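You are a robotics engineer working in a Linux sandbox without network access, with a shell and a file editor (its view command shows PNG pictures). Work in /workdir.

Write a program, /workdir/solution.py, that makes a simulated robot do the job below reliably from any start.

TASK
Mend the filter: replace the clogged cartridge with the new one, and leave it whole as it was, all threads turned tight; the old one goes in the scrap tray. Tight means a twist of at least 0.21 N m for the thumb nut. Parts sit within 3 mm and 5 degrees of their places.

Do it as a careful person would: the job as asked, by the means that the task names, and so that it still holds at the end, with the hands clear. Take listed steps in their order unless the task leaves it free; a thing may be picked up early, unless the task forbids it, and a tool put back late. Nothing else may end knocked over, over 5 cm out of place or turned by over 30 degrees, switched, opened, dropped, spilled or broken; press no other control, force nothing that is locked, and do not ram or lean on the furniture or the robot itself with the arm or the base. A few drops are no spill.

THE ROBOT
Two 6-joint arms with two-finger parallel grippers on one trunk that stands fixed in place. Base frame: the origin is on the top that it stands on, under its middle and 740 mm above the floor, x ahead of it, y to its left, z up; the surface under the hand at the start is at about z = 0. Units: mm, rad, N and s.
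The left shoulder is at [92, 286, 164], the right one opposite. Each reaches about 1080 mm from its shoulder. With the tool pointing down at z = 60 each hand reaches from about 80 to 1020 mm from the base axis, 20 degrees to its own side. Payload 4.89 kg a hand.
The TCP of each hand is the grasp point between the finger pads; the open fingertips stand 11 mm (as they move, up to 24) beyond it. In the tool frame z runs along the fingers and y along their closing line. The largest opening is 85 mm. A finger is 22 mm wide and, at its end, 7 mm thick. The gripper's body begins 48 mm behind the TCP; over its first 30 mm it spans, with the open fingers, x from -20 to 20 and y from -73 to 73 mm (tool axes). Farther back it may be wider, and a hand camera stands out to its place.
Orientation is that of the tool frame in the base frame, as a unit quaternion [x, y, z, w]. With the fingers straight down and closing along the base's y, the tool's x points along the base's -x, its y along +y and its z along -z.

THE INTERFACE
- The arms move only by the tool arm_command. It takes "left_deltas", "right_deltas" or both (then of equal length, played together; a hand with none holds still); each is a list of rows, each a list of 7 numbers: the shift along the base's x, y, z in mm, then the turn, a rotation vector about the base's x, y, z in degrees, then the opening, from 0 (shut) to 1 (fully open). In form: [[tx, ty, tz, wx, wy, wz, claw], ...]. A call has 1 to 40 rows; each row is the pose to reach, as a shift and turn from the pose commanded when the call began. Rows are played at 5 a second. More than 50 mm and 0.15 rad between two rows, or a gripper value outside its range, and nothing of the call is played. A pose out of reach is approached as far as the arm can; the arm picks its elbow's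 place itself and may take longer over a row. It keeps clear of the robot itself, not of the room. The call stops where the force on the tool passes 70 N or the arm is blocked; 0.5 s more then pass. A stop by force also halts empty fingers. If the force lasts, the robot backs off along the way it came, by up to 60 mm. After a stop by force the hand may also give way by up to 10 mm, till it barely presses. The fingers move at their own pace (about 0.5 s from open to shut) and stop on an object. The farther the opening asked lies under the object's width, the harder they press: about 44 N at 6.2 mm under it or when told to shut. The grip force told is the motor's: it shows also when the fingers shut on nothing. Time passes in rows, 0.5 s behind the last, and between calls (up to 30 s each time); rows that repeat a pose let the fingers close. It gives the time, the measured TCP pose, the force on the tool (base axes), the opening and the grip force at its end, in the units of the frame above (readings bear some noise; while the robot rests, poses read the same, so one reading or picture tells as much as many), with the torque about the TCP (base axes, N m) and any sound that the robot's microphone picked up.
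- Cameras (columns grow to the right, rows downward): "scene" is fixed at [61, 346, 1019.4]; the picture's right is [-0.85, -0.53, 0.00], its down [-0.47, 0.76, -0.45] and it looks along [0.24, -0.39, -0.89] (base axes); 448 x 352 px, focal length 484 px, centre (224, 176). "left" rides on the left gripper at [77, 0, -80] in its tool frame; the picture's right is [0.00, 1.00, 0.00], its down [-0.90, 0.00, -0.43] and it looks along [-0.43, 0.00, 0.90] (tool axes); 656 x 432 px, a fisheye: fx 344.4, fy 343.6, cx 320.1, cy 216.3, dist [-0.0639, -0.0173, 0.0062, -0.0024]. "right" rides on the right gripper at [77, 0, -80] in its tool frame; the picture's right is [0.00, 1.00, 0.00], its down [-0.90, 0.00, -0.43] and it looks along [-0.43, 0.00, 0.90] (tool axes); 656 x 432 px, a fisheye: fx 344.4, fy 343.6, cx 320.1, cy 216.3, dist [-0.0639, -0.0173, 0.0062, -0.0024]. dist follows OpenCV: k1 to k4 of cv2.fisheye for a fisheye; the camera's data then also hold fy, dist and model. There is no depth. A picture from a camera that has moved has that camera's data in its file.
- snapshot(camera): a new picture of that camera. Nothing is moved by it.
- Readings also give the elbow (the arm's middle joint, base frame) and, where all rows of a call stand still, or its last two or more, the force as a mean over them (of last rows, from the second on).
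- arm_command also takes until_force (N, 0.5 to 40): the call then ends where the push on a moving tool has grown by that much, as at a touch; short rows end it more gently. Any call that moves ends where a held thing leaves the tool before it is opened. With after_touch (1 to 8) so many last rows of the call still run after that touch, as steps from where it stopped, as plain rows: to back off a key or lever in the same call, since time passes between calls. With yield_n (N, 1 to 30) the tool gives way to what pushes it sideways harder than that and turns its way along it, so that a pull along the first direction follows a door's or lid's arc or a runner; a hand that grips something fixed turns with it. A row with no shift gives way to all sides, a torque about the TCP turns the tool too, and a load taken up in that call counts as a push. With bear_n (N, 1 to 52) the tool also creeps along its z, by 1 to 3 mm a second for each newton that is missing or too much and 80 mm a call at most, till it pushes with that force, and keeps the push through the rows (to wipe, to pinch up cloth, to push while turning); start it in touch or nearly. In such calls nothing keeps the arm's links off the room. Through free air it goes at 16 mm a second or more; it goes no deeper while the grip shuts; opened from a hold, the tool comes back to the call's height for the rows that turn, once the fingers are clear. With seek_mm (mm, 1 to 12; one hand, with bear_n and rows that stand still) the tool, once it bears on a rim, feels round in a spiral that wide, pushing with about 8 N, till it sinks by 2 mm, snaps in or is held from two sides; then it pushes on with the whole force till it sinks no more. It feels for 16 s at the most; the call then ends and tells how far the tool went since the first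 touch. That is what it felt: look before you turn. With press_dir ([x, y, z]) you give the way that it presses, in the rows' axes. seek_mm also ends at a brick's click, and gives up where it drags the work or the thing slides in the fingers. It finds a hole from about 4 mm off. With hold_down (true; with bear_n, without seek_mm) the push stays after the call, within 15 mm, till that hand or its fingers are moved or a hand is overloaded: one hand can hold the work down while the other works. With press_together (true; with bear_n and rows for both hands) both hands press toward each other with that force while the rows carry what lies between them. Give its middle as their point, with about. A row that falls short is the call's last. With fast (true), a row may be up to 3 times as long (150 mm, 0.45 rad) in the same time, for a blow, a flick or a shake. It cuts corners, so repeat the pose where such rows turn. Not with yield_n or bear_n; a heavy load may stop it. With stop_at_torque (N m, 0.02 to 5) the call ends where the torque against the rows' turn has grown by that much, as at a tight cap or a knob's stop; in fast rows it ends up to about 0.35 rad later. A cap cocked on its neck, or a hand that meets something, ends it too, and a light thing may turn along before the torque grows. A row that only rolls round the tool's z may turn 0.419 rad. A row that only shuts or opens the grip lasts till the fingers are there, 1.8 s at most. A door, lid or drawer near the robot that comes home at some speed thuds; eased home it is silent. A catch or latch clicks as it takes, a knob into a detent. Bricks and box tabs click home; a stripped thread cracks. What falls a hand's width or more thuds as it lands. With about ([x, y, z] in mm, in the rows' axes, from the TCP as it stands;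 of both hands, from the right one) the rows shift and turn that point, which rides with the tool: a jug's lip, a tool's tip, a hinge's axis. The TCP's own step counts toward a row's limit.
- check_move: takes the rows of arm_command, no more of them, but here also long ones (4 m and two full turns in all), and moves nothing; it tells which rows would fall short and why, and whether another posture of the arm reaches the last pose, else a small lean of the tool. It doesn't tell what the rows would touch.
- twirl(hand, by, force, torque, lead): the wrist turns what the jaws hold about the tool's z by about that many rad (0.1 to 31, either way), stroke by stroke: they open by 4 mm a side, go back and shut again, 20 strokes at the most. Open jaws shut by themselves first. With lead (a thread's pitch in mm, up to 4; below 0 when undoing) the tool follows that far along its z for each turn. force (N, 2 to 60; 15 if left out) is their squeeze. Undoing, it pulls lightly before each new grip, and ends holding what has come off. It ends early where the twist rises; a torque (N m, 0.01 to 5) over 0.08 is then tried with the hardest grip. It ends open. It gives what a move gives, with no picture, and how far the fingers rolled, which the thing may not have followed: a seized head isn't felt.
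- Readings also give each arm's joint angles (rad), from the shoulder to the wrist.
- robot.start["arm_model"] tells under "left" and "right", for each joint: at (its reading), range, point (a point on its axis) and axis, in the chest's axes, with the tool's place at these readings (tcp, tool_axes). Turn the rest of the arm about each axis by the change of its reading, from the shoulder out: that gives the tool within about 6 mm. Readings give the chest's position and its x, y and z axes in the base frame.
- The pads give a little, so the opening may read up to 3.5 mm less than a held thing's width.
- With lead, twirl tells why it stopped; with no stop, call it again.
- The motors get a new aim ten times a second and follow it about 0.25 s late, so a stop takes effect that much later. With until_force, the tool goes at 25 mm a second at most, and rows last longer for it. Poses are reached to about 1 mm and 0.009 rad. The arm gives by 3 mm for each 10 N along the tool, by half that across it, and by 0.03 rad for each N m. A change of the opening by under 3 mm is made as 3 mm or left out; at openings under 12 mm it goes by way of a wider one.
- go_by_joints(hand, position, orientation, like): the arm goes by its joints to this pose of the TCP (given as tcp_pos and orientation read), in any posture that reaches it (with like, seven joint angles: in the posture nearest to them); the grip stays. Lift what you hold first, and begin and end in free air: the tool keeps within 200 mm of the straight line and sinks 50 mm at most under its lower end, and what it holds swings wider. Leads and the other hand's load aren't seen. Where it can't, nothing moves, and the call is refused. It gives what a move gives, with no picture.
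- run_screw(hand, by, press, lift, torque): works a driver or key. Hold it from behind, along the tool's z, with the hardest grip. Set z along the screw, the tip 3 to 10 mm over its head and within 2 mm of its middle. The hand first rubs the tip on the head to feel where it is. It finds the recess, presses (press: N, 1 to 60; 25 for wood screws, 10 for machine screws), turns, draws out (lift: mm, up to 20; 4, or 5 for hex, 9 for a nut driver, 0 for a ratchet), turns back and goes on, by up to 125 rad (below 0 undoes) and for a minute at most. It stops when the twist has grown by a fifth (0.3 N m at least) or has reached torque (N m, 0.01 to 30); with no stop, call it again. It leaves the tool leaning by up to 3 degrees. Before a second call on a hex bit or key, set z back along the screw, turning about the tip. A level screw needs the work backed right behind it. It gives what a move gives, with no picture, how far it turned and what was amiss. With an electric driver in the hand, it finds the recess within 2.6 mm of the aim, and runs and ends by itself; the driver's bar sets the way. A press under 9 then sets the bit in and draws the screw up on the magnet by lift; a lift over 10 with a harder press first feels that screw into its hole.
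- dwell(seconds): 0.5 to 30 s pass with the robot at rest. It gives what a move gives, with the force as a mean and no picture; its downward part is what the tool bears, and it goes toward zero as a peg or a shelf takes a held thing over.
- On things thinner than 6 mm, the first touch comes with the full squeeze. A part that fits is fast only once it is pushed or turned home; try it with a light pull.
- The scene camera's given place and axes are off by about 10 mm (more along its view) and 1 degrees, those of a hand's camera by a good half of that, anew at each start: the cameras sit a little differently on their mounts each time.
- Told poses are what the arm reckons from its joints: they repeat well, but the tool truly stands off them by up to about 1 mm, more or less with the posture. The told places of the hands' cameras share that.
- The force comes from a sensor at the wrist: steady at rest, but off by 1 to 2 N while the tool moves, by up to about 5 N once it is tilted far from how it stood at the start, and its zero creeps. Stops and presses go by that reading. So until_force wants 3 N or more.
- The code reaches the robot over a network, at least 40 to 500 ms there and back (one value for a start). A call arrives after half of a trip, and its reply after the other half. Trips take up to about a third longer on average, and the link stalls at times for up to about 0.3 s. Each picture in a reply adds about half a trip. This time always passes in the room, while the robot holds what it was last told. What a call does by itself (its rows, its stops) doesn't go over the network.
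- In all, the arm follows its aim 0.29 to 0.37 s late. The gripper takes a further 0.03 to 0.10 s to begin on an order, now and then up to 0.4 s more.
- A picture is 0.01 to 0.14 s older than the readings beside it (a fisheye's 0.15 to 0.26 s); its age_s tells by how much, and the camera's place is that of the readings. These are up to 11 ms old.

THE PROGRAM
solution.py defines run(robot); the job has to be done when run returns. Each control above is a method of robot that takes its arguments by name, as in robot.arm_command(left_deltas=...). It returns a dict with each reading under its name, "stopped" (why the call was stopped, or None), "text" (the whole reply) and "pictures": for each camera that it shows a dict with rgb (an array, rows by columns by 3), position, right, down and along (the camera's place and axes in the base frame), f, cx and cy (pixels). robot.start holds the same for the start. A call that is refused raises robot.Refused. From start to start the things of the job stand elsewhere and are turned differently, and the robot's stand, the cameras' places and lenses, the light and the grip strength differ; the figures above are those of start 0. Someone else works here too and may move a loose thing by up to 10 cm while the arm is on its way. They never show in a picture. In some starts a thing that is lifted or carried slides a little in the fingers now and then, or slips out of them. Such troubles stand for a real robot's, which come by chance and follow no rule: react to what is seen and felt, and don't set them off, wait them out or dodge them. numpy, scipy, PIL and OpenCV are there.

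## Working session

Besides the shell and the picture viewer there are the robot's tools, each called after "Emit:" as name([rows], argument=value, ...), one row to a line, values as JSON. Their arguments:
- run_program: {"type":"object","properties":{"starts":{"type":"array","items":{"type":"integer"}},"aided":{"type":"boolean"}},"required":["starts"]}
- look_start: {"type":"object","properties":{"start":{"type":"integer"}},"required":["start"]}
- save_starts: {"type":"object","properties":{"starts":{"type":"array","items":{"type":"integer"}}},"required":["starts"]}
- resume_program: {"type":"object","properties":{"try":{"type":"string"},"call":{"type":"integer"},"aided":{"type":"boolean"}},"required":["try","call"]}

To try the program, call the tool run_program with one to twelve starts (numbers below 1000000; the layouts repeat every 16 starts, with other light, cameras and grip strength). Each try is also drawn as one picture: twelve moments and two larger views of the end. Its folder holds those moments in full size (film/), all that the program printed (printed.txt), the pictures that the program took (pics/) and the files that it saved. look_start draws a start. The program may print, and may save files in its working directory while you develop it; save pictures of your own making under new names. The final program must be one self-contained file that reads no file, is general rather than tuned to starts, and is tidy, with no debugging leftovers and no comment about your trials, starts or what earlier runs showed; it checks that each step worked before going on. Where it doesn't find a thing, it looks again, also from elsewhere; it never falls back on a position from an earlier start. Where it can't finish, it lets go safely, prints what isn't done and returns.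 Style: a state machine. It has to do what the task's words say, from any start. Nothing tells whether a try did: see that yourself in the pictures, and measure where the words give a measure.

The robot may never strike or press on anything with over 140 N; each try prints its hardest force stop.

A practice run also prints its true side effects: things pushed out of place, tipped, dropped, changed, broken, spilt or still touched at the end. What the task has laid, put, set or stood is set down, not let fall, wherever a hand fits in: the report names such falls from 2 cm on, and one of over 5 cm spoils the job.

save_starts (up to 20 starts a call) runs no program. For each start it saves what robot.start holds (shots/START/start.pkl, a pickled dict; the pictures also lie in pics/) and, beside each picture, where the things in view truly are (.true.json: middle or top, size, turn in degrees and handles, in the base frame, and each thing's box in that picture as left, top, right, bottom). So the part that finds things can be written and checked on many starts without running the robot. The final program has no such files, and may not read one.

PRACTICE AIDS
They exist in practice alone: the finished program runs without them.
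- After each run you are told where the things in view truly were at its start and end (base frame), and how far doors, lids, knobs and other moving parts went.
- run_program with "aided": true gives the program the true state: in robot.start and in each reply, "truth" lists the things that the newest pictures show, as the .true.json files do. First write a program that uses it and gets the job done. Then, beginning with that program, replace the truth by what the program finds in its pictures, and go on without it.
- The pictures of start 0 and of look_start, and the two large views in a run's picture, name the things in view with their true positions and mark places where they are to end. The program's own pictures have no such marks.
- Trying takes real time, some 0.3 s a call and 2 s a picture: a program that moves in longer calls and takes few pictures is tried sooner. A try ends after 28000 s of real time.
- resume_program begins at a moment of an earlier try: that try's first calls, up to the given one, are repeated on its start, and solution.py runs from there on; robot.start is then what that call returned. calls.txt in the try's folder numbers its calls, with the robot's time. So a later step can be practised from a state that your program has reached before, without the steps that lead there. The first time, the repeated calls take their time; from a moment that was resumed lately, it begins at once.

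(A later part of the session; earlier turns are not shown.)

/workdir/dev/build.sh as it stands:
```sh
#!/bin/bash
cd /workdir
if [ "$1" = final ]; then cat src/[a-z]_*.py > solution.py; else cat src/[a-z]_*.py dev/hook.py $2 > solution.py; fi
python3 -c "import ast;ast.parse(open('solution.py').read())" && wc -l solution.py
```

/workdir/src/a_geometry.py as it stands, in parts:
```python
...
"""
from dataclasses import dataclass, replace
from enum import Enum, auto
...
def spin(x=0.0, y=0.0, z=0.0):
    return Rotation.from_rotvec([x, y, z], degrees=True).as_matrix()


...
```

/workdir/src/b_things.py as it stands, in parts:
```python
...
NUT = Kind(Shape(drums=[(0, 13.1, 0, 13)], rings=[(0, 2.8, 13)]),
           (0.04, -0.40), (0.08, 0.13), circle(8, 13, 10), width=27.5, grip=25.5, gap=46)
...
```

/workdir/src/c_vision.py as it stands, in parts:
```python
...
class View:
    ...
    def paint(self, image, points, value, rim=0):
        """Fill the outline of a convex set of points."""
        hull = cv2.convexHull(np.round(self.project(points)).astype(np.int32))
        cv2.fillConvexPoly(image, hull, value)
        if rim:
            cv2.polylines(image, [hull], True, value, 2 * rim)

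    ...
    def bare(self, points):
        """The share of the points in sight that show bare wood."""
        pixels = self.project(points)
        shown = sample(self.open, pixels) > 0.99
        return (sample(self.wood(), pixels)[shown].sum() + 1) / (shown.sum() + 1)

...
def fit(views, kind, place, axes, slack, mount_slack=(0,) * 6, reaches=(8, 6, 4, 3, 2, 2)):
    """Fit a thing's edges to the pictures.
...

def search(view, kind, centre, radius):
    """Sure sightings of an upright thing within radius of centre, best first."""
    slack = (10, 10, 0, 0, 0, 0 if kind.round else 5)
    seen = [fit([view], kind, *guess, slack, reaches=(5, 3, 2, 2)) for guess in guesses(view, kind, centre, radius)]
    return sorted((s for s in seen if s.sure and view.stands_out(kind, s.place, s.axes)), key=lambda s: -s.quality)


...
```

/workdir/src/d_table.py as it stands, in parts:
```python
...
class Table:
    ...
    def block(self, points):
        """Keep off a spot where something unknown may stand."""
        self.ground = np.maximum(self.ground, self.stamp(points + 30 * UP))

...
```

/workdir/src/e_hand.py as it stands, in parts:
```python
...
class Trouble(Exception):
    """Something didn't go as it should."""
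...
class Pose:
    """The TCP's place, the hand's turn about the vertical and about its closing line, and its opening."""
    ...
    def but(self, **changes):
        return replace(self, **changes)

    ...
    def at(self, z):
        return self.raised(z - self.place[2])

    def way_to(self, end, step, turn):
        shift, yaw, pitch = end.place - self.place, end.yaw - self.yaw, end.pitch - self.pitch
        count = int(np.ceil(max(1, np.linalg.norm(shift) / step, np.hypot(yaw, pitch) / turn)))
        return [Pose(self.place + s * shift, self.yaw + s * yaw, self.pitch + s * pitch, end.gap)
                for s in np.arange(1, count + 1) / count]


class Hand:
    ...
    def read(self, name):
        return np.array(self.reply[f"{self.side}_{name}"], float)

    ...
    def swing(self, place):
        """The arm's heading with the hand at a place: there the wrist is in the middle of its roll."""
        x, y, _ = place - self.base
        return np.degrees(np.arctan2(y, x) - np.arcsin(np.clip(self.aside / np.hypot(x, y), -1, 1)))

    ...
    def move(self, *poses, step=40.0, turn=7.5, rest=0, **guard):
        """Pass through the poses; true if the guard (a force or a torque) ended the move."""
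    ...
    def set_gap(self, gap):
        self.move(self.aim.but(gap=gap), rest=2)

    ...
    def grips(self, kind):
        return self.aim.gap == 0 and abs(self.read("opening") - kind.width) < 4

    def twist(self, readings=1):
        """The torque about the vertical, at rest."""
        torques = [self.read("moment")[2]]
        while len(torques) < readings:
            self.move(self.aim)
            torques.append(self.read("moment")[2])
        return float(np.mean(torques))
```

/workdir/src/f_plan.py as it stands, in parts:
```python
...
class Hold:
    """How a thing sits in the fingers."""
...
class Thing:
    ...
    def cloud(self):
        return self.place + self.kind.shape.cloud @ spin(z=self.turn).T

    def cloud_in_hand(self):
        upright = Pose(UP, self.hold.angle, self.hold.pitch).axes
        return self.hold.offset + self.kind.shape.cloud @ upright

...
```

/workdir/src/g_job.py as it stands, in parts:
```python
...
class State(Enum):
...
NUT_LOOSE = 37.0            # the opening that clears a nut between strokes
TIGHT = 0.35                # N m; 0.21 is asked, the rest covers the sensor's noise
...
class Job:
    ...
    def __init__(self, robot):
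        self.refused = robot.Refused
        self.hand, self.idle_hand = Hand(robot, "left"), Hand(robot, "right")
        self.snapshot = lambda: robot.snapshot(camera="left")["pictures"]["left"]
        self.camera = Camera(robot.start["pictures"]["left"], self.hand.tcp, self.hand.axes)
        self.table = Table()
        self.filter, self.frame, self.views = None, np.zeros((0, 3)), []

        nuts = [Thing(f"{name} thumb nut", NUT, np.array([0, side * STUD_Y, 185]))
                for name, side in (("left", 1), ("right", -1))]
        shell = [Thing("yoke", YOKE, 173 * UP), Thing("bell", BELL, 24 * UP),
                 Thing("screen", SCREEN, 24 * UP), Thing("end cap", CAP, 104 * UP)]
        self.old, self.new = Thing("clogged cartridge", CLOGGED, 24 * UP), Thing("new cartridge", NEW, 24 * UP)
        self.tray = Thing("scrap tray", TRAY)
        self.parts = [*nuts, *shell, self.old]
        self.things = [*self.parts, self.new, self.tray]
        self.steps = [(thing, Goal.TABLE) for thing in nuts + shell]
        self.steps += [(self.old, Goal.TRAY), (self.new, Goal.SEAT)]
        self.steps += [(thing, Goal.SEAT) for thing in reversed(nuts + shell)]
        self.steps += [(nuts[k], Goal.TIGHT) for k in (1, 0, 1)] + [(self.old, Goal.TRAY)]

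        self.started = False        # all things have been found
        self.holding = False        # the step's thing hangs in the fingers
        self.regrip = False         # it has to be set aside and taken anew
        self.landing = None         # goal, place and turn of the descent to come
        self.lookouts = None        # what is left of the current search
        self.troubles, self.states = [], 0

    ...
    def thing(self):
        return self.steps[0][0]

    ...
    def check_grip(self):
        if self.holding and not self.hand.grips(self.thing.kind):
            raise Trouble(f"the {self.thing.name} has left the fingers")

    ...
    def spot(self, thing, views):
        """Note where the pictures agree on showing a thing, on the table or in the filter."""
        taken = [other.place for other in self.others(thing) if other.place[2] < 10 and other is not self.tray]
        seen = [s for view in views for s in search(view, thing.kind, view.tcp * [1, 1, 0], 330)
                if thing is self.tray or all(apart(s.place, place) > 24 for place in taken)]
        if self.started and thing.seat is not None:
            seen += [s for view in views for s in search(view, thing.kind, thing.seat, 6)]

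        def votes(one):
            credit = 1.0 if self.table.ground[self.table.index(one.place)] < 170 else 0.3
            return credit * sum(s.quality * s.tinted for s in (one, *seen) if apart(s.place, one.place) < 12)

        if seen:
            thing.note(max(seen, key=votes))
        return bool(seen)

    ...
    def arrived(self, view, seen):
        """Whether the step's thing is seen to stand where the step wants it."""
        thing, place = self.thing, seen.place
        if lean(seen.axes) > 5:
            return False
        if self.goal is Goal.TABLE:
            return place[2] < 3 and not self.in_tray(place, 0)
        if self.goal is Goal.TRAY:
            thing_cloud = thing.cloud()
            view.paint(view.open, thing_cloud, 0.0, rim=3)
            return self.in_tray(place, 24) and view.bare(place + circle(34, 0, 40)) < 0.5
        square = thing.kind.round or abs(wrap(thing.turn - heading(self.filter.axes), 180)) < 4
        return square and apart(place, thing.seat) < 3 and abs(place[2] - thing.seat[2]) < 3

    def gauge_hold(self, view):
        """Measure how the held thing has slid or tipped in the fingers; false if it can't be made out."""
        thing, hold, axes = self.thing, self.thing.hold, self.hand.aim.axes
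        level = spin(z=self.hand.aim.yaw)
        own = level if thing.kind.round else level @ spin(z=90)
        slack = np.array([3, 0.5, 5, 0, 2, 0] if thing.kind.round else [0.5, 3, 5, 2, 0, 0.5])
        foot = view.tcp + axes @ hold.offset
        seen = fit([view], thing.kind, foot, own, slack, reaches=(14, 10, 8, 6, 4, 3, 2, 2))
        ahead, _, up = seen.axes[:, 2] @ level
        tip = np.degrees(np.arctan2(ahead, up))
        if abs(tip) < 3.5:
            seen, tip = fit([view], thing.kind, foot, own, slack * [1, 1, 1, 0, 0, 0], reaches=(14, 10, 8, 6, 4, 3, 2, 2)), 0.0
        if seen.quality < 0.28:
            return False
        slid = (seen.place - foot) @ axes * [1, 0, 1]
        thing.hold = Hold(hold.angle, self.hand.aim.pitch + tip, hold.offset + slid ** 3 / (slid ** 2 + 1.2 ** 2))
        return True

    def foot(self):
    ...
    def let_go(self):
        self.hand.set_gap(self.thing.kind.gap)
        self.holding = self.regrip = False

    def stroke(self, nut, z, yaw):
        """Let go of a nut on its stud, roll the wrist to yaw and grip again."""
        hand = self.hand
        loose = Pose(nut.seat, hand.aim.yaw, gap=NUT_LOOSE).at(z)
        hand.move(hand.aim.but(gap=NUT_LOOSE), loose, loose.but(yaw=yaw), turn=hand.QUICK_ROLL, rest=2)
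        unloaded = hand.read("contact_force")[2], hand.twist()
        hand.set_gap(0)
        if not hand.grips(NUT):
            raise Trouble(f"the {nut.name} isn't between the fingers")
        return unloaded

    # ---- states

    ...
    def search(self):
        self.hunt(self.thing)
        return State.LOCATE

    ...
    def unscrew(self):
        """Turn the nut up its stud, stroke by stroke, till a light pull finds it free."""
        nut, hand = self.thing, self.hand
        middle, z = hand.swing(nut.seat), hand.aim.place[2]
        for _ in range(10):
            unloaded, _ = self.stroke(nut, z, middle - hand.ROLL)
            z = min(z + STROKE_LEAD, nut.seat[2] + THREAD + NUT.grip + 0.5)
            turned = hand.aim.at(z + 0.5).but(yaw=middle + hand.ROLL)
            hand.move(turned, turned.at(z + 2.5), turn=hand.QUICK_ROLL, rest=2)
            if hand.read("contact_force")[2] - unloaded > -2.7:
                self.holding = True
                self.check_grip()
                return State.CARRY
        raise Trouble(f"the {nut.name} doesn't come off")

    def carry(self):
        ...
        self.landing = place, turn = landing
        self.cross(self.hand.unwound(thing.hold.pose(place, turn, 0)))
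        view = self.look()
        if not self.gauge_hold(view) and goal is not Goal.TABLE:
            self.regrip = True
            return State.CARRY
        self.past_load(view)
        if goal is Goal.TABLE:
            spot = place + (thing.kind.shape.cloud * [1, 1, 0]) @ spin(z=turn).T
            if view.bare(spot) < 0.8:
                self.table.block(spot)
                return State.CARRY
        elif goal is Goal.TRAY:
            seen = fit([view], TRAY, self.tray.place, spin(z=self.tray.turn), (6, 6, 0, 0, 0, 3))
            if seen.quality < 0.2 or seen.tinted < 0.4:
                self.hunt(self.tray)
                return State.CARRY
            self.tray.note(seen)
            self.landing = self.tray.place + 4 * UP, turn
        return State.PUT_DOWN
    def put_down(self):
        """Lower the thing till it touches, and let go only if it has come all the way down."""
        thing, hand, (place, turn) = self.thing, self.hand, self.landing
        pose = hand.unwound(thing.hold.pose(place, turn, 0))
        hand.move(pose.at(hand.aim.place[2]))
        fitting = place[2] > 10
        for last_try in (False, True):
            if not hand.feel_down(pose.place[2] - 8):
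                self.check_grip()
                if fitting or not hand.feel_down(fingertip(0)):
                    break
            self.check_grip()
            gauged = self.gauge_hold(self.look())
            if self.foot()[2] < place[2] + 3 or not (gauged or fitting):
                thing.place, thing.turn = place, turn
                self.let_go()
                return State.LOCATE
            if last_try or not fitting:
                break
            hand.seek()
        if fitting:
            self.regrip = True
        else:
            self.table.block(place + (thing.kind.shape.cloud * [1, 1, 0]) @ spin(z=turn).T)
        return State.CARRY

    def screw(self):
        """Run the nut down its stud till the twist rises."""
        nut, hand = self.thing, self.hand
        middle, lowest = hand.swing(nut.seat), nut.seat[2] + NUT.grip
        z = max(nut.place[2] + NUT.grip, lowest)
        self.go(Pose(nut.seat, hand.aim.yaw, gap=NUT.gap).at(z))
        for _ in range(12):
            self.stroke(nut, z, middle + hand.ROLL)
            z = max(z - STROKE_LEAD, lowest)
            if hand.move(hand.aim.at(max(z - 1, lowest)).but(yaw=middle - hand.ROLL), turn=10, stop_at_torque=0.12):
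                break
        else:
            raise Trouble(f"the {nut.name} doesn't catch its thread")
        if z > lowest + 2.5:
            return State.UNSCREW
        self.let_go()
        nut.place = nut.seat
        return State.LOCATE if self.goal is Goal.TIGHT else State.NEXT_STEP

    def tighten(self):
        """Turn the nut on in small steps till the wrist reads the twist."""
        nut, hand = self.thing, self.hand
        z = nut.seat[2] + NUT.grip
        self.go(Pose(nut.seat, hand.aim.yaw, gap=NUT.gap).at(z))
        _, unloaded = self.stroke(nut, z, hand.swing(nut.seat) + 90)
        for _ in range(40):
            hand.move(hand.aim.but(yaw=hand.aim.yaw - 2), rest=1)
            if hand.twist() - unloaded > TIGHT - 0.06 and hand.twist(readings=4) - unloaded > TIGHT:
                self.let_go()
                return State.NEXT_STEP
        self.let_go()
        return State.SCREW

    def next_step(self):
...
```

```bash
cd /workdir && python3 - <<'E'
import re
def sub(f, a, b, n=1):
    s = open(f).read(); assert s.count(a) >= 1, (f, a); 
    if n == 1: assert s.count(a) == 1, (f, a, s.count(a))
    open(f, 'w').write(s.replace(a, b))
sub('src/c_vision.py', 'def search(view, kind, centre, radius):', 'def sightings(view, kind, centre, radius):')
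sub('src/g_job.py', 'in search(view,', 'in sightings(view,', 0)
sub('src/e_hand.py', '''    def twist(self, readings=1):
        """The torque about the vertical, at rest."""
        torques = [self.read("moment")[2]]
        while len(torques) < readings:
            self.move(self.aim)
            torques.append(self.read("moment")[2])
        return float(np.mean(torques))
''', '''    def twists(self, poses):
        """The torque about the vertical, read as each of the poses is reached."""
        for pose in poses:
            self.move(pose)
            yield self.read("moment")[2]
''')
sub('src/g_job.py', '''    def stroke(self, nut, z, yaw):
        """Let go of a nut on its stud, roll the wrist to yaw and grip again."""
        hand = self.hand
        loose = Pose(nut.seat, hand.aim.yaw, gap=NUT_LOOSE).at(z)
        hand.move(hand.aim.but(gap=NUT_LOOSE), loose, loose.but(yaw=yaw), turn=hand.QUICK_ROLL, rest=2)
        unloaded = hand.read("contact_force")[2], hand.twist()
        hand.set_gap(0)
        if not hand.grips(NUT):
            raise Trouble(f"the {nut.name} isn't between the fingers")
        return unloaded
''', '''    def wind_back(self, z, yaw):
        """Let go of the nut on its stud, and roll the wrist to where the next stroke begins."""
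        hand = self.hand
        loose = Pose(self.thing.seat, hand.aim.yaw, gap=NUT_LOOSE).at(z)
        hand.move(hand.aim.but(gap=NUT_LOOSE), loose, loose.but(yaw=yaw), turn=hand.QUICK_ROLL, rest=2)

    def pinch(self):
        self.hand.set_gap(0)
        if not self.hand.grips(self.thing.kind):
            raise Trouble(f"the {self.thing.name} isn't between the fingers")
''')
sub('src/g_job.py', '''            unloaded, _ = self.stroke(nut, z, middle - hand.ROLL)
''', '''            self.wind_back(z, middle - hand.ROLL)
            unloaded = hand.read("contact_force")[2]
            self.pinch()
''')
sub('src/g_job.py', '''            self.stroke(nut, z, middle + hand.ROLL)
''', '''            self.wind_back(z, middle + hand.ROLL)
            self.pinch()
''')
sub('src/g_job.py', '''        _, unloaded = self.stroke(nut, z, hand.swing(nut.seat) + 90)
        for _ in range(40):
            hand.move(hand.aim.but(yaw=hand.aim.yaw - 2), rest=1)
            if hand.twist() - unloaded > TIGHT - 0.06 and hand.twist(readings=4) - unloaded > TIGHT:
                self.let_go()
                return State.NEXT_STEP
        self.let_go()
        return State.SCREW
''', '''        self.wind_back(z, hand.swing(nut.seat) + 90)
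        unloaded = np.mean(list(hand.twists([hand.aim] * 4)))
        self.pinch()
        latest = deque([0.0] * 3, maxlen=3)
        for twist in hand.twists(hand.aim.way_to(hand.aim.but(yaw=hand.aim.yaw - 150), 1, 3)):
            latest.append(twist - unloaded)
            if np.mean(latest) > TIGHT:
                break
        self.let_go()
        return State.NEXT_STEP if np.mean(latest) > TIGHT else State.SCREW
''')
sub('src/g_job.py', '''        hand.set_gap(0)
        self.holding = True
        self.check_grip()
        return State.CARRY

    def unscrew''', '''        self.pinch()
        self.holding = True
        return State.CARRY

    def unscrew''')
sub('src/a_geometry.py', 'from dataclasses', 'from collections import deque\nfrom dataclasses')
sub('src/g_job.py', '''        foot = view.tcp + axes @ hold.offset
        seen = fit([view], thing.kind, foot, own, slack, reaches=(14, 10, 8, 6, 4, 3, 2, 2))
''', '''        foot, reaches = view.tcp + axes @ hold.offset, (14, 10, 8, 6, 4, 3, 2, 2)
        seen = fit([view], thing.kind, foot, own, slack, reaches=reaches)
''')
sub('src/g_job.py', 'slack * [1, 1, 1, 0, 0, 0], reaches=(14, 10, 8, 6, 4, 3, 2, 2)), 0.0', 'slack * [1, 1, 1, 0, 0, 0], reaches=reaches), 0.0')
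sub('src/g_job.py', '''        slid = (seen.place - foot) @ axes * [1, 0, 1]
        thing.hold = Hold(hold.angle, self.hand.aim.pitch + tip, hold.offset + slid ** 3 / (slid ** 2 + 1.2 ** 2))
''', '''        slid = (seen.place - foot) @ axes
        slid[abs(slid) < (2.5, np.inf, 1.2)] = 0        # no more than the measure's own error
        thing.hold = Hold(hold.angle, self.hand.aim.pitch + tip, hold.offset + slid)
''')
sub('src/f_plan.py', '''    def cloud_in_hand(self):''', '''    def footprint(self, place, turn):
        return place + (self.kind.shape.cloud * [1, 1, 0]) @ spin(z=turn).T

    def cloud_in_hand(self):''')
sub('src/g_job.py', '''            spot = place + (thing.kind.shape.cloud * [1, 1, 0]) @ spin(z=turn).T
            if view.bare(spot) < 0.8:
                self.table.block(spot)
''', '''            if view.bare(thing.footprint(place, turn)) < 0.8:
                self.table.block(thing.footprint(place, turn))
''')
sub('src/g_job.py', 'self.table.block(place + (thing.kind.shape.cloud * [1, 1, 0]) @ spin(z=turn).T)', 'self.table.block(thing.footprint(place, turn))')
sub('src/g_job.py', '''            thing_cloud = thing.cloud()
            view.paint(view.open, thing_cloud, 0.0, rim=3)''', '''            view.paint(view.open, thing.cloud(), 0.0, rim=3)''')
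sub('src/g_job.py', '# goal, place and turn of the descent to come', '# place and turn of the descent to come')
E
grep -n "search(" dev/*.py | head; dev/build.sh dev; cat runs/014_start0/printed.txt; sed -n 1,200p runs/014_start0/calls.txt | grep -c check_move; grep -c check_move runs/014_start0/calls.txt; grep -c snapshot runs/014_start0/calls.txt; tail -1 runs/014_start0/log.txt
```

```text
dev/t12.py:16:        k = NAMES[name]; z = max((q for v in sv for q in search(v, k, np.array([320, 50, 0.]), 400)), key=lambda q: q.quality * q.tinted); pts.append(z.place + k.shape.cloud @ z.axes.T)
dev/t9.py:13:            seen = search(v, k, c, rad); hit = set()
1275 solution.py
.. yoke grip -> LOCATE
.. yoke search -> LOCATE
.. right thumb nut tighten -> SCREW
The filter is mended.
22
50
90
END t 1288.8 calls 699 cpu 17
```

Emit:
run_program(starts=[100,101,102,103,104,105,106,107,108,109,110,111], aided=true)

```text
start 100: the program ran to its end; ended at 1087 s after 466 calls; force stops 0; side effects: none; picture: runs/015_start100/film.png
truly, at the start (base frame, mm): new cartridge middle [240.0, -146.0, 40.0], turned 129.0 degrees; blue filter bell middle [310.0, 95.0, 98.0], turned -90.0 degrees; yellow yoke middle [310.0, 95.0, 179.0], turned -90.0 degrees; thumb nut middle [310.0, 157.0, 191.0], turned -90.0 degrees; thumb nut middle [310.0, 33.0, 191.0], turned -90.0 degrees; scrap tray top [418.0, -125.0, 4.0], turned -100.0 degrees; filter leaflet middle [594.0, 199.0, 133.0], turned -100.0 degrees; green bottle middle [335.0, -370.0, 64.0], turned -87.0 degrees; scrap tray middle [418.0, -125.0, 15.0], turned -100.0 degrees
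truly, at the end (base frame, mm): blue filter bell middle [310.0, 94.0, 98.0], turned -90.0 degrees; yellow yoke middle [310.0, 94.0, 178.0], turned -89.0 degrees; thumb nut middle [310.0, 157.0, 191.0], turned -51.0 degrees; thumb nut middle [310.0, 33.0, 191.0], turned -45.0 degrees; clogged cartridge middle [417.0, -124.0, 44.0], turned -90.0 degrees; scrap tray top [418.0, -125.0, 4.0], turned -100.0 degrees; red bottle middle [330.0, -460.0, 64.0], turned -84.0 degrees; green bottle middle [335.0, -370.0, 64.0], turned -87.0 degrees; blue bottle middle [235.0, -460.0, 64.0], turned -94.0 degrees; yellow bottle middle [240.0, -370.0, 64.0], turned -99.0 degrees; bottle leaflet middle [579.0, -705.0, 133.0], turned -90.0 degrees; filter leaflet middle [594.0, 199.0, 133.0], turned -100.0 degrees
.. new cartridge search -> LOCATE
The filter is mended.

start 101: the program ran to its end; ended at 314 s after 122 calls; force stops 0; side effects: none; picture: runs/015_start101/film.png
truly, at the start (base frame, mm): new cartridge middle [187.0, 52.0, 40.0], turned -84.0 degrees; blue filter bell middle [310.0, 95.0, 98.0], turned -90.0 degrees; yellow yoke middle [310.0, 95.0, 179.0], turned -90.0 degrees; thumb nut middle [310.0, 157.0, 191.0], turned -90.0 degrees; thumb nut middle [310.0, 33.0, 191.0], turned -90.0 degrees; scrap tray top [286.0, -71.0, 4.0], turned -95.0 degrees; filter leaflet middle [538.0, 201.0, 133.0], turned -104.0 degrees
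truly, at the end (base frame, mm): new cartridge middle [187.0, 52.0, 40.0], turned -84.0 degrees; blue filter bell middle [310.0, 95.0, 98.0], turned -90.0 degrees; yellow yoke middle [148.0, -149.0, 6.0], turned -45.0 degrees; thumb nut middle [376.0, 247.0, 7.0], turned -107.0 degrees; thumb nut middle [167.0, -52.0, 7.0], turned -112.0 degrees; scrap tray top [286.0, -71.0, 4.0], turned -95.0 degrees; scrap tray middle [286.0, -71.0, 15.0], turned -95.0 degrees; yellow bottle middle [240.0, -370.0, 64.0], turned -99.0 degrees; green bottle middle [335.0, -370.0, 64.0], turned -87.0 degrees; blue bottle middle [235.0, -460.0, 64.0], turned -94.0 degrees; red bottle middle [330.0, -460.0, 64.0], turned -84.0 degrees; bottle leaflet middle [579.0, -705.0, 133.0], turned -90.0 degrees
TROUBLE yoke search out of reach
TROUBLE yoke recover out of reach
TROUBLE yoke recover out of reach
TROUBLE yoke recover out of reach
TROUBLE yoke recover out of reach
While drawing back: out of reach.
Stopped: out of reach.
Not done: the yoke isn't set aside.
Not done: the bell isn't set aside.
Not done: the screen isn't set aside.
Not done: the end cap isn't set aside.
Not done: the clogged cartridge isn't put in the scrap tray.
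Not done: the new cartridge isn't fitted.
Not done: the end cap isn't fitted.
Not done: the screen isn't fitted.
Not done: the bell isn't fitted.
Not done: the yoke isn't fitted.
Not done: the right thumb nut isn't fitted.
Not done: the left thumb nut isn't fitted.
Not done: the right thumb nut isn't turned tight.
Not done: the left thumb nut isn't turned tight.
.. yoke give_up -> DONE

start 102: the program ran to its end; ended at 984 s after 453 calls; force stops 0; side effects: none; picture: runs/015_start102/film.png
truly, at the start (base frame, mm): new cartridge middle [426.0, -29.0, 40.0], turned -171.0 degrees; blue filter bell middle [310.0, 95.0, 98.0], turned -90.0 degrees; yellow yoke middle [310.0, 95.0, 179.0], turned -90.0 degrees; thumb nut middle [310.0, 157.0, 191.0], turned -90.0 degrees; thumb nut middle [310.0, 33.0, 191.0], turned -90.0 degrees; scrap tray top [343.0, -162.0, 4.0], turned -54.0 degrees; filter leaflet middle [606.0, 172.0, 133.0], turned -93.0 degrees; scrap tray middle [343.0, -162.0, 15.0], turned -54.0 degrees; green bottle middle [335.0, -370.0, 64.0], turned -87.0 degrees
truly, at the end (base frame, mm): blue filter bell middle [310.0, 94.0, 98.0], turned -89.0 degrees; yellow yoke middle [310.0, 94.0, 178.0], turned -89.0 degrees; thumb nut middle [310.0, 157.0, 191.0], turned -51.0 degrees; thumb nut middle [310.0, 33.0, 191.0], turned -45.0 degrees; clogged cartridge middle [343.0, -164.0, 44.0], turned -90.0 degrees; scrap tray top [343.0, -162.0, 4.0], turned -54.0 degrees; red bottle middle [330.0, -460.0, 64.0], turned -84.0 degrees; green bottle middle [335.0, -370.0, 64.0], turned -87.0 degrees; blue bottle middle [235.0, -460.0, 64.0], turned -94.0 degrees; yellow bottle middle [240.0, -370.0, 64.0], turned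 -99.0 degrees; bottle leaflet middle [579.0, -705.0, 133.0], turned -90.0 degrees; filter leaflet middle [606.0, 172.0, 133.0], turned -93.0 degrees
The filter is mended.

start 103: the program ran to its end; ended at 1011 s after 491 calls; force stops 0; side effects: none; picture: runs/015_start103/film.png
truly, at the start (base frame, mm): new cartridge middle [202.0, -41.0, 40.0], turned 13.0 degrees; blue filter bell middle [310.0, 95.0, 98.0], turned -90.0 degrees; yellow yoke middle [310.0, 95.0, 179.0], turned -90.0 degrees; thumb nut middle [310.0, 157.0, 191.0], turned -90.0 degrees; thumb nut middle [310.0, 33.0, 191.0], turned -90.0 degrees; scrap tray top [347.0, -148.0, 4.0], turned -94.0 degrees; filter leaflet middle [549.0, -71.0, 133.0], turned -89.0 degrees; scrap tray middle [347.0, -148.0, 15.0], turned -94.0 degrees; green bottle middle [335.0, -370.0, 64.0], turned -87.0 degrees
truly, at the end (base frame, mm): blue filter bell middle [310.0, 94.0, 98.0], turned -87.0 degrees; yellow yoke middle [311.0, 95.0, 179.0], turned -90.0 degrees; thumb nut middle [310.0, 157.0, 191.0], turned -50.0 degrees; thumb nut middle [310.0, 33.0, 191.0], turned -50.0 degrees; clogged cartridge middle [346.0, -147.0, 44.0], turned -90.0 degrees; scrap tray top [347.0, -148.0, 4.0], turned -94.0 degrees; red bottle middle [330.0, -460.0, 64.0], turned -84.0 degrees; green bottle middle [335.0, -370.0, 64.0], turned -87.0 degrees; blue bottle middle [235.0, -460.0, 64.0], turned -94.0 degrees; yellow bottle middle [240.0, -370.0, 64.0], turned -99.0 degrees; filter leaflet middle [549.0, -71.0, 133.0], turned -89.0 degrees; bottle leaflet middle [579.0, -705.0, 133.0], turned -90.0 degrees
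TROUBLE end cap carry stopped in row 5 (left hand): the held thing left the tool; the comman
.. end cap search -> LOCATE
TROUBLE yoke grip the hand met something on its way to the yoke
.. yoke search -> LOCATE
The filter is mended.

start 104: the program ran to its end; ended at 1071 s after 456 calls; force stops 0; side effects: none; picture: runs/015_start104/film.png
truly, at the start (base frame, mm): new cartridge middle [252.0, -48.0, 40.0], turned -117.0 degrees; blue filter bell middle [310.0, 95.0, 98.0], turned -90.0 degrees; yellow yoke middle [310.0, 95.0, 179.0], turned -90.0 degrees; thumb nut middle [310.0, 157.0, 191.0], turned -90.0 degrees; thumb nut middle [310.0, 33.0, 191.0], turned -90.0 degrees; scrap tray top [389.0, -220.0, 4.0], turned -98.0 degrees; filter leaflet middle [561.0, 119.0, 133.0], turned -100.0 degrees
truly, at the end (base frame, mm): blue filter bell middle [310.0, 95.0, 98.0], turned -90.0 degrees; yellow yoke middle [310.0, 95.0, 179.0], turned -90.0 degrees; thumb nut middle [310.0, 157.0, 191.0], turned -52.0 degrees; thumb nut middle [310.0, 33.0, 191.0], turned -45.0 degrees; clogged cartridge middle [388.0, -220.0, 44.0], turned -90.0 degrees; scrap tray top [389.0, -220.0, 4.0], turned -98.0 degrees; red bottle middle [330.0, -460.0, 64.0], turned -84.0 degrees; green bottle middle [335.0, -370.0, 64.0], turned -87.0 degrees; filter leaflet middle [561.0, 119.0, 133.0], turned -100.0 degrees; blue bottle middle [235.0, -460.0, 64.0], turned -94.0 degrees; yellow bottle middle [240.0, -370.0, 64.0], turned -99.0 degrees; bottle leaflet middle [579.0, -705.0, 133.0], turned -90.0 degrees
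The filter is mended.

start 105: the program ran to its end; ended at 990 s after 450 calls; force stops 0; side effects: none; picture: runs/015_start105/film.png
truly, at the start (base frame, mm): new cartridge middle [296.0, -117.0, 40.0], turned -44.0 degrees; blue filter bell middle [310.0, 95.0, 98.0], turned -90.0 degrees; yellow yoke middle [310.0, 95.0, 179.0], turned -90.0 degrees; thumb nut middle [310.0, 157.0, 191.0], turned -90.0 degrees; thumb nut middle [310.0, 33.0, 191.0], turned -90.0 degrees; scrap tray top [440.0, -222.0, 4.0], turned -92.0 degrees; filter leaflet middle [548.0, 156.0, 133.0], turned -93.0 degrees; scrap tray middle [440.0, -222.0, 15.0], turned -92.0 degrees; green bottle middle [335.0, -370.0, 64.0], turned -87.0 degrees; red bottle middle [330.0, -460.0, 64.0], turned -84.0 degrees
truly, at the end (base frame, mm): blue filter bell middle [310.0, 94.0, 98.0], turned -90.0 degrees; yellow yoke middle [310.0, 95.0, 178.0], turned -90.0 degrees; thumb nut middle [310.0, 157.0, 191.0], turned -52.0 degrees; thumb nut middle [310.0, 33.0, 191.0], turned -52.0 degrees; clogged cartridge middle [439.0, -222.0, 44.0], turned -90.0 degrees; scrap tray top [440.0, -222.0, 4.0], turned -92.0 degrees; red bottle middle [330.0, -460.0, 64.0], turned -84.0 degrees; green bottle middle [335.0, -370.0, 64.0], turned -87.0 degrees; filter leaflet middle [548.0, 156.0, 133.0], turned -93.0 degrees; blue bottle middle [235.0, -460.0, 64.0], turned -94.0 degrees; yellow bottle middle [240.0, -370.0, 64.0], turned -99.0 degrees; bottle leaflet middle [579.0, -705.0, 133.0], turned -90.0 degrees
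The filter is mended.

start 106: the program ran to its end; ended at 975 s after 464 calls; force stops 0; side effects: none; picture: runs/015_start106/film.png
truly, at the start (base frame, mm): new cartridge middle [266.0, -73.0, 40.0], turned 44.0 degrees; blue filter bell middle [310.0, 95.0, 98.0], turned -90.0 degrees; yellow yoke middle [310.0, 95.0, 179.0], turned -90.0 degrees; thumb nut middle [310.0, 157.0, 191.0], turned -90.0 degrees; thumb nut middle [310.0, 33.0, 191.0], turned -90.0 degrees; scrap tray top [397.0, -223.0, 4.0], turned -62.0 degrees; filter leaflet middle [593.0, 0.0, 133.0], turned -89.0 degrees; scrap tray middle [397.0, -223.0, 15.0], turned -62.0 degrees; green bottle middle [335.0, -370.0, 64.0], turned -87.0 degrees
truly, at the end (base frame, mm): blue filter bell middle [310.0, 94.0, 98.0], turned -89.0 degrees; yellow yoke middle [311.0, 95.0, 179.0], turned -90.0 degrees; thumb nut middle [310.0, 157.0, 191.0], turned -125.0 degrees; thumb nut middle [310.0, 33.0, 191.0], turned -52.0 degrees; clogged cartridge middle [398.0, -223.0, 44.0], turned -90.0 degrees; scrap tray top [397.0, -223.0, 4.0], turned -62.0 degrees; red bottle middle [330.0, -460.0, 64.0], turned -84.0 degrees; green bottle middle [335.0, -370.0, 64.0], turned -87.0 degrees; blue bottle middle [235.0, -460.0, 64.0], turned -94.0 degrees; yellow bottle middle [240.0, -370.0, 64.0], turned -99.0 degrees; filter leaflet middle [593.0, 0.0, 133.0], turned -89.0 degrees; bottle leaflet middle [579.0, -705.0, 133.0], turned -90.0 degrees
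TROUBLE left thumb nut put_down stopped in row 3 (left hand): the held thing left the tool; the comman
.. left thumb nut search -> LOCATE
TROUBLE end cap carry stopped in row 7 (left hand): the held thing left the tool; the comman
.. end cap search -> LOCATE
The filter is mended.

start 107: the program ran to its end; ended at 966 s after 481 calls; force stops 0; side effects: none; picture: runs/015_start107/film.png
truly, at the start (base frame, mm): new cartridge middle [206.0, 250.0, 40.0], turned -80.0 degrees; blue filter bell middle [310.0, 95.0, 98.0], turned -90.0 degrees; yellow yoke middle [310.0, 95.0, 179.0], turned -90.0 degrees; thumb nut middle [310.0, 157.0, 191.0], turned -90.0 degrees; thumb nut middle [310.0, 33.0, 191.0], turned -90.0 degrees; scrap tray top [331.0, -115.0, 4.0], turned -77.0 degrees; filter leaflet middle [604.0, 167.0, 133.0], turned -98.0 degrees; scrap tray middle [331.0, -115.0, 15.0], turned -77.0 degrees
truly, at the end (base frame, mm): blue filter bell middle [311.0, 94.0, 98.0], turned -90.0 degrees; yellow yoke middle [311.0, 96.0, 179.0], turned -90.0 degrees; thumb nut middle [310.0, 157.0, 191.0], turned -32.0 degrees; thumb nut middle [310.0, 33.0, 191.0], turned -44.0 degrees; clogged cartridge middle [331.0, -116.0, 44.0], turned -90.0 degrees; scrap tray top [331.0, -115.0, 4.0], turned -77.0 degrees; red bottle middle [330.0, -460.0, 64.0], turned -84.0 degrees; green bottle middle [335.0, -370.0, 64.0], turned -87.0 degrees; blue bottle middle [235.0, -460.0, 64.0], turned -94.0 degrees; yellow bottle middle [240.0, -370.0, 64.0], turned -99.0 degrees; filter leaflet middle [604.0, 167.0, 133.0], turned -98.0 degrees; bottle leaflet middle [579.0, -705.0, 133.0], turned -90.0 degrees; scrap tray middle [331.0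, -115.0, 15.0], turned -77.0 degrees
.. new cartridge grip -> LOCATE
.. new cartridge search -> LOCATE
TROUBLE left thumb nut carry stopped in row 5 (left hand): the held thing left the tool; the comman
.. left thumb nut search -> LOCATE
The filter is mended.

start 108: the program ran to its end; ended at 1032 s after 519 calls; force stops 0; side effects: none; picture: runs/015_start108/film.png
truly, at the start (base frame, mm): new cartridge middle [122.0, 5.0, 40.0], turned -131.0 degrees; blue filter bell middle [310.0, 95.0, 98.0], turned -90.0 degrees; yellow yoke middle [310.0, 95.0, 179.0], turned -90.0 degrees; thumb nut middle [310.0, 157.0, 191.0], turned -90.0 degrees; thumb nut middle [310.0, 33.0, 191.0], turned -90.0 degrees; scrap tray top [330.0, -140.0, 4.0], turned -165.0 degrees; filter leaflet middle [548.0, -34.0, 133.0], turned -83.0 degrees
truly, at the end (base frame, mm): blue filter bell middle [310.0, 94.0, 98.0], turned -87.0 degrees; yellow yoke middle [310.0, 95.0, 178.0], turned -90.0 degrees; thumb nut middle [310.0, 157.0, 191.0], turned -48.0 degrees; thumb nut middle [310.0, 33.0, 191.0], turned -36.0 degrees; clogged cartridge middle [328.0, -141.0, 44.0], turned -88.0 degrees; scrap tray top [330.0, -140.0, 4.0], turned -165.0 degrees; red bottle middle [330.0, -460.0, 64.0], turned -84.0 degrees; green bottle middle [335.0, -370.0, 64.0], turned -87.0 degrees; blue bottle middle [235.0, -460.0, 64.0], turned -94.0 degrees; filter leaflet middle [548.0, -34.0, 133.0], turned -83.0 degrees; yellow bottle middle [240.0, -370.0, 64.0], turned -99.0 degrees; bottle leaflet middle [579.0, -705.0, 133.0], turned -90.0 degrees
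TROUBLE clogged cartridge carry stopped in row 9 (left hand): the held thing left the tool; the comman
.. clogged cartridge search -> LOCATE
TROUBLE clogged cartridge carry stopped in row 11 (left hand): the held thing left the tool; the comma
.. clogged cartridge search -> LOCATE
.. right thumb nut grip -> LOCATE
.. right thumb nut search -> LOCATE
TROUBLE left thumb nut carry stopped in row 8 (left hand): the held thing left the tool; the comman
.. left thumb nut search -> LOCATE
The filter is mended.

start 109: the program ran to its end; ended at 167 s after 70 calls; force stops 0; side effects: none; picture: runs/015_start109/film.png
truly, at the start (base frame, mm): new cartridge middle [248.0, -81.0, 40.0], turned 156.0 degrees; blue filter bell middle [310.0, 95.0, 98.0], turned -90.0 degrees; yellow yoke middle [310.0, 95.0, 179.0], turned -90.0 degrees; thumb nut middle [310.0, 157.0, 191.0], turned -90.0 degrees; thumb nut middle [310.0, 33.0, 191.0], turned -90.0 degrees; scrap tray top [372.0, -180.0, 4.0], turned -109.0 degrees; filter leaflet middle [587.0, -17.0, 133.0], turned -83.0 degrees; scrap tray middle [372.0, -180.0, 15.0], turned -109.0 degrees; green bottle middle [335.0, -370.0, 64.0], turned -87.0 degrees
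truly, at the end (base frame, mm): new cartridge middle [246.0, -83.0, 40.0], turned 156.0 degrees; blue filter bell middle [310.0, 95.0, 98.0], turned -90.0 degrees; yellow yoke middle [310.0, 95.0, 179.0], turned -90.0 degrees; thumb nut middle [260.0, -46.0, 7.0], turned -38.0 degrees; thumb nut middle [310.0, 33.0, 191.0], turned -90.0 degrees; scrap tray top [372.0, -180.0, 4.0], turned -109.0 degrees; scrap tray middle [372.0, -180.0, 15.0], turned -109.0 degrees; filter leaflet middle [587.0, -17.0, 133.0], turned -83.0 degrees; red bottle middle [330.0, -460.0, 64.0], turned -84.0 degrees; yellow bottle middle [240.0, -370.0, 64.0], turned -99.0 degrees; green bottle middle [335.0, -370.0, 64.0], turned -87.0 degrees; blue bottle middle [235.0, -460.0, 64.0], turned -94.0 degrees; bottle leaflet middle [579.0, -705.0, 133.0], turned -90.0 degrees
TROUBLE left thumb nut carry stopped in row 15 (left hand): the held thing left the tool; the comma
.. left thumb nut search -> LOCATE
TROUBLE left thumb nut locate the hand met something on its way to the left thumb nut
TROUBLE left thumb nut locate the hand met something on its way to the left thumb nut
TROUBLE left thumb nut locate the hand met something on its way to the left thumb nut
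TROUBLE left thumb nut locate the hand met something on its way to the left thumb nut
Stopped: the hand met something on its way to the left thumb nut.
Not done: the left thumb nut isn't set aside.
Not done: the right thumb nut isn't set aside.
Not done: the yoke isn't set aside.
Not done: the bell isn't set aside.
Not done: the screen isn't set aside.
Not done: the end cap isn't set aside.
Not done: the clogged cartridge isn't put in the scrap tray.
Not done: the new cartridge isn't fitted.
Not done: the end cap isn't fitted.
Not done: the screen isn't fitted.
Not done: the bell isn't fitted.
Not done: the yoke isn't fitted.
Not done: the right thumb nut isn't fitted.
Not done: the left thumb nut isn't fitted.
Not done: the right thumb nut isn't turned tight.
Not done: the left thumb nut isn't turned tight.
.. left thumb nut give_up -> DONE

start 110: the program ran to its end; ended at 1084 s after 463 calls; force stops 0; side effects: none; picture: runs/015_start110/film.png
truly, at the start (base frame, mm): new cartridge middle [177.0, 188.0, 40.0], turned 142.0 degrees; blue filter bell middle [310.0, 145.0, 98.0], turned -90.0 degrees; yellow yoke middle [310.0, 145.0, 179.0], turned -90.0 degrees; thumb nut middle [310.0, 207.0, 191.0], turned -90.0 degrees; thumb nut middle [310.0, 83.0, 191.0], turned -90.0 degrees; scrap tray top [384.0, -22.0, 4.0], turned -84.0 degrees; green bottle middle [335.0, -320.0, 64.0], turned -87.0 degrees; red bottle middle [330.0, -410.0, 64.0], turned -84.0 degrees; yellow bottle middle [240.0, -320.0, 64.0], turned -99.0 degrees; blue bottle middle [235.0, -410.0, 64.0], turned -94.0 degrees
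truly, at the end (base frame, mm): blue filter bell middle [310.0, 144.0, 98.0], turned -90.0 degrees; yellow yoke middle [310.0, 146.0, 178.0], turned -90.0 degrees; thumb nut middle [310.0, 207.0, 191.0], turned -70.0 degrees; thumb nut middle [310.0, 83.0, 191.0], turned -53.0 degrees; clogged cartridge middle [387.0, -33.0, 44.0], turned -90.0 degrees; scrap tray top [384.0, -22.0, 4.0], turned -84.0 degrees; red bottle middle [330.0, -410.0, 64.0], turned -84.0 degrees; green bottle middle [335.0, -320.0, 64.0], turned -87.0 degrees; bottle leaflet middle [579.0, -655.0, 133.0], turned -90.0 degrees; blue bottle middle [235.0, -410.0, 64.0], turned -94.0 degrees; filter leaflet middle [595.0, 111.0, 133.0], turned -92.0 degrees; scrap tray middle [384.0, -22.0, 15.0], turned -84.0 degrees; yellow bottle middle [240.0, -320.0, 64.0], turned -99.0 degrees
.. left thumb nut grip -> LOCATE
.. left thumb nut search -> LOCATE
The filter is mended.

start 111: the program ran to its end; ended at 963 s after 474 calls; force stops 0; side effects: none; picture: runs/015_start111/film.png
truly, at the start (base frame, mm): new cartridge middle [393.0, -16.0, 40.0], turned -45.0 degrees; blue filter bell middle [310.0, 145.0, 98.0], turned -90.0 degrees; yellow yoke middle [310.0, 145.0, 179.0], turned -90.0 degrees; thumb nut middle [310.0, 207.0, 191.0], turned -90.0 degrees; thumb nut middle [310.0, 83.0, 191.0], turned -90.0 degrees; scrap tray top [244.0, -86.0, 4.0], turned -135.0 degrees; green bottle middle [335.0, -320.0, 64.0], turned -87.0 degrees; filter leaflet middle [584.0, 240.0, 133.0], turned -80.0 degrees; red bottle middle [330.0, -410.0, 64.0], turned -84.0 degrees; yellow bottle middle [240.0, -320.0, 64.0], turned -99.0 degrees
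truly, at the end (base frame, mm): blue filter bell middle [310.0, 144.0, 98.0], turned -87.0 degrees; yellow yoke middle [311.0, 145.0, 178.0], turned -90.0 degrees; thumb nut middle [310.0, 207.0, 191.0], turned -67.0 degrees; thumb nut middle [310.0, 83.0, 191.0], turned -52.0 degrees; clogged cartridge middle [240.0, -80.0, 44.0], turned -90.0 degrees; scrap tray top [244.0, -86.0, 4.0], turned -135.0 degrees; red bottle middle [330.0, -410.0, 64.0], turned -84.0 degrees; green bottle middle [335.0, -320.0, 64.0], turned -87.0 degrees; bottle leaflet middle [579.0, -655.0, 133.0], turned -90.0 degrees; blue bottle middle [235.0, -410.0, 64.0], turned -94.0 degrees; filter leaflet middle [584.0, 240.0, 133.0], turned -80.0 degrees; yellow bottle middle [240.0, -320.0, 64.0], turned -99.0 degrees
TROUBLE clogged cartridge carry stopped in row 5 (left hand): the held thing left the tool; the comman
.. clogged cartridge search -> LOCATE
The filter is mended.
```

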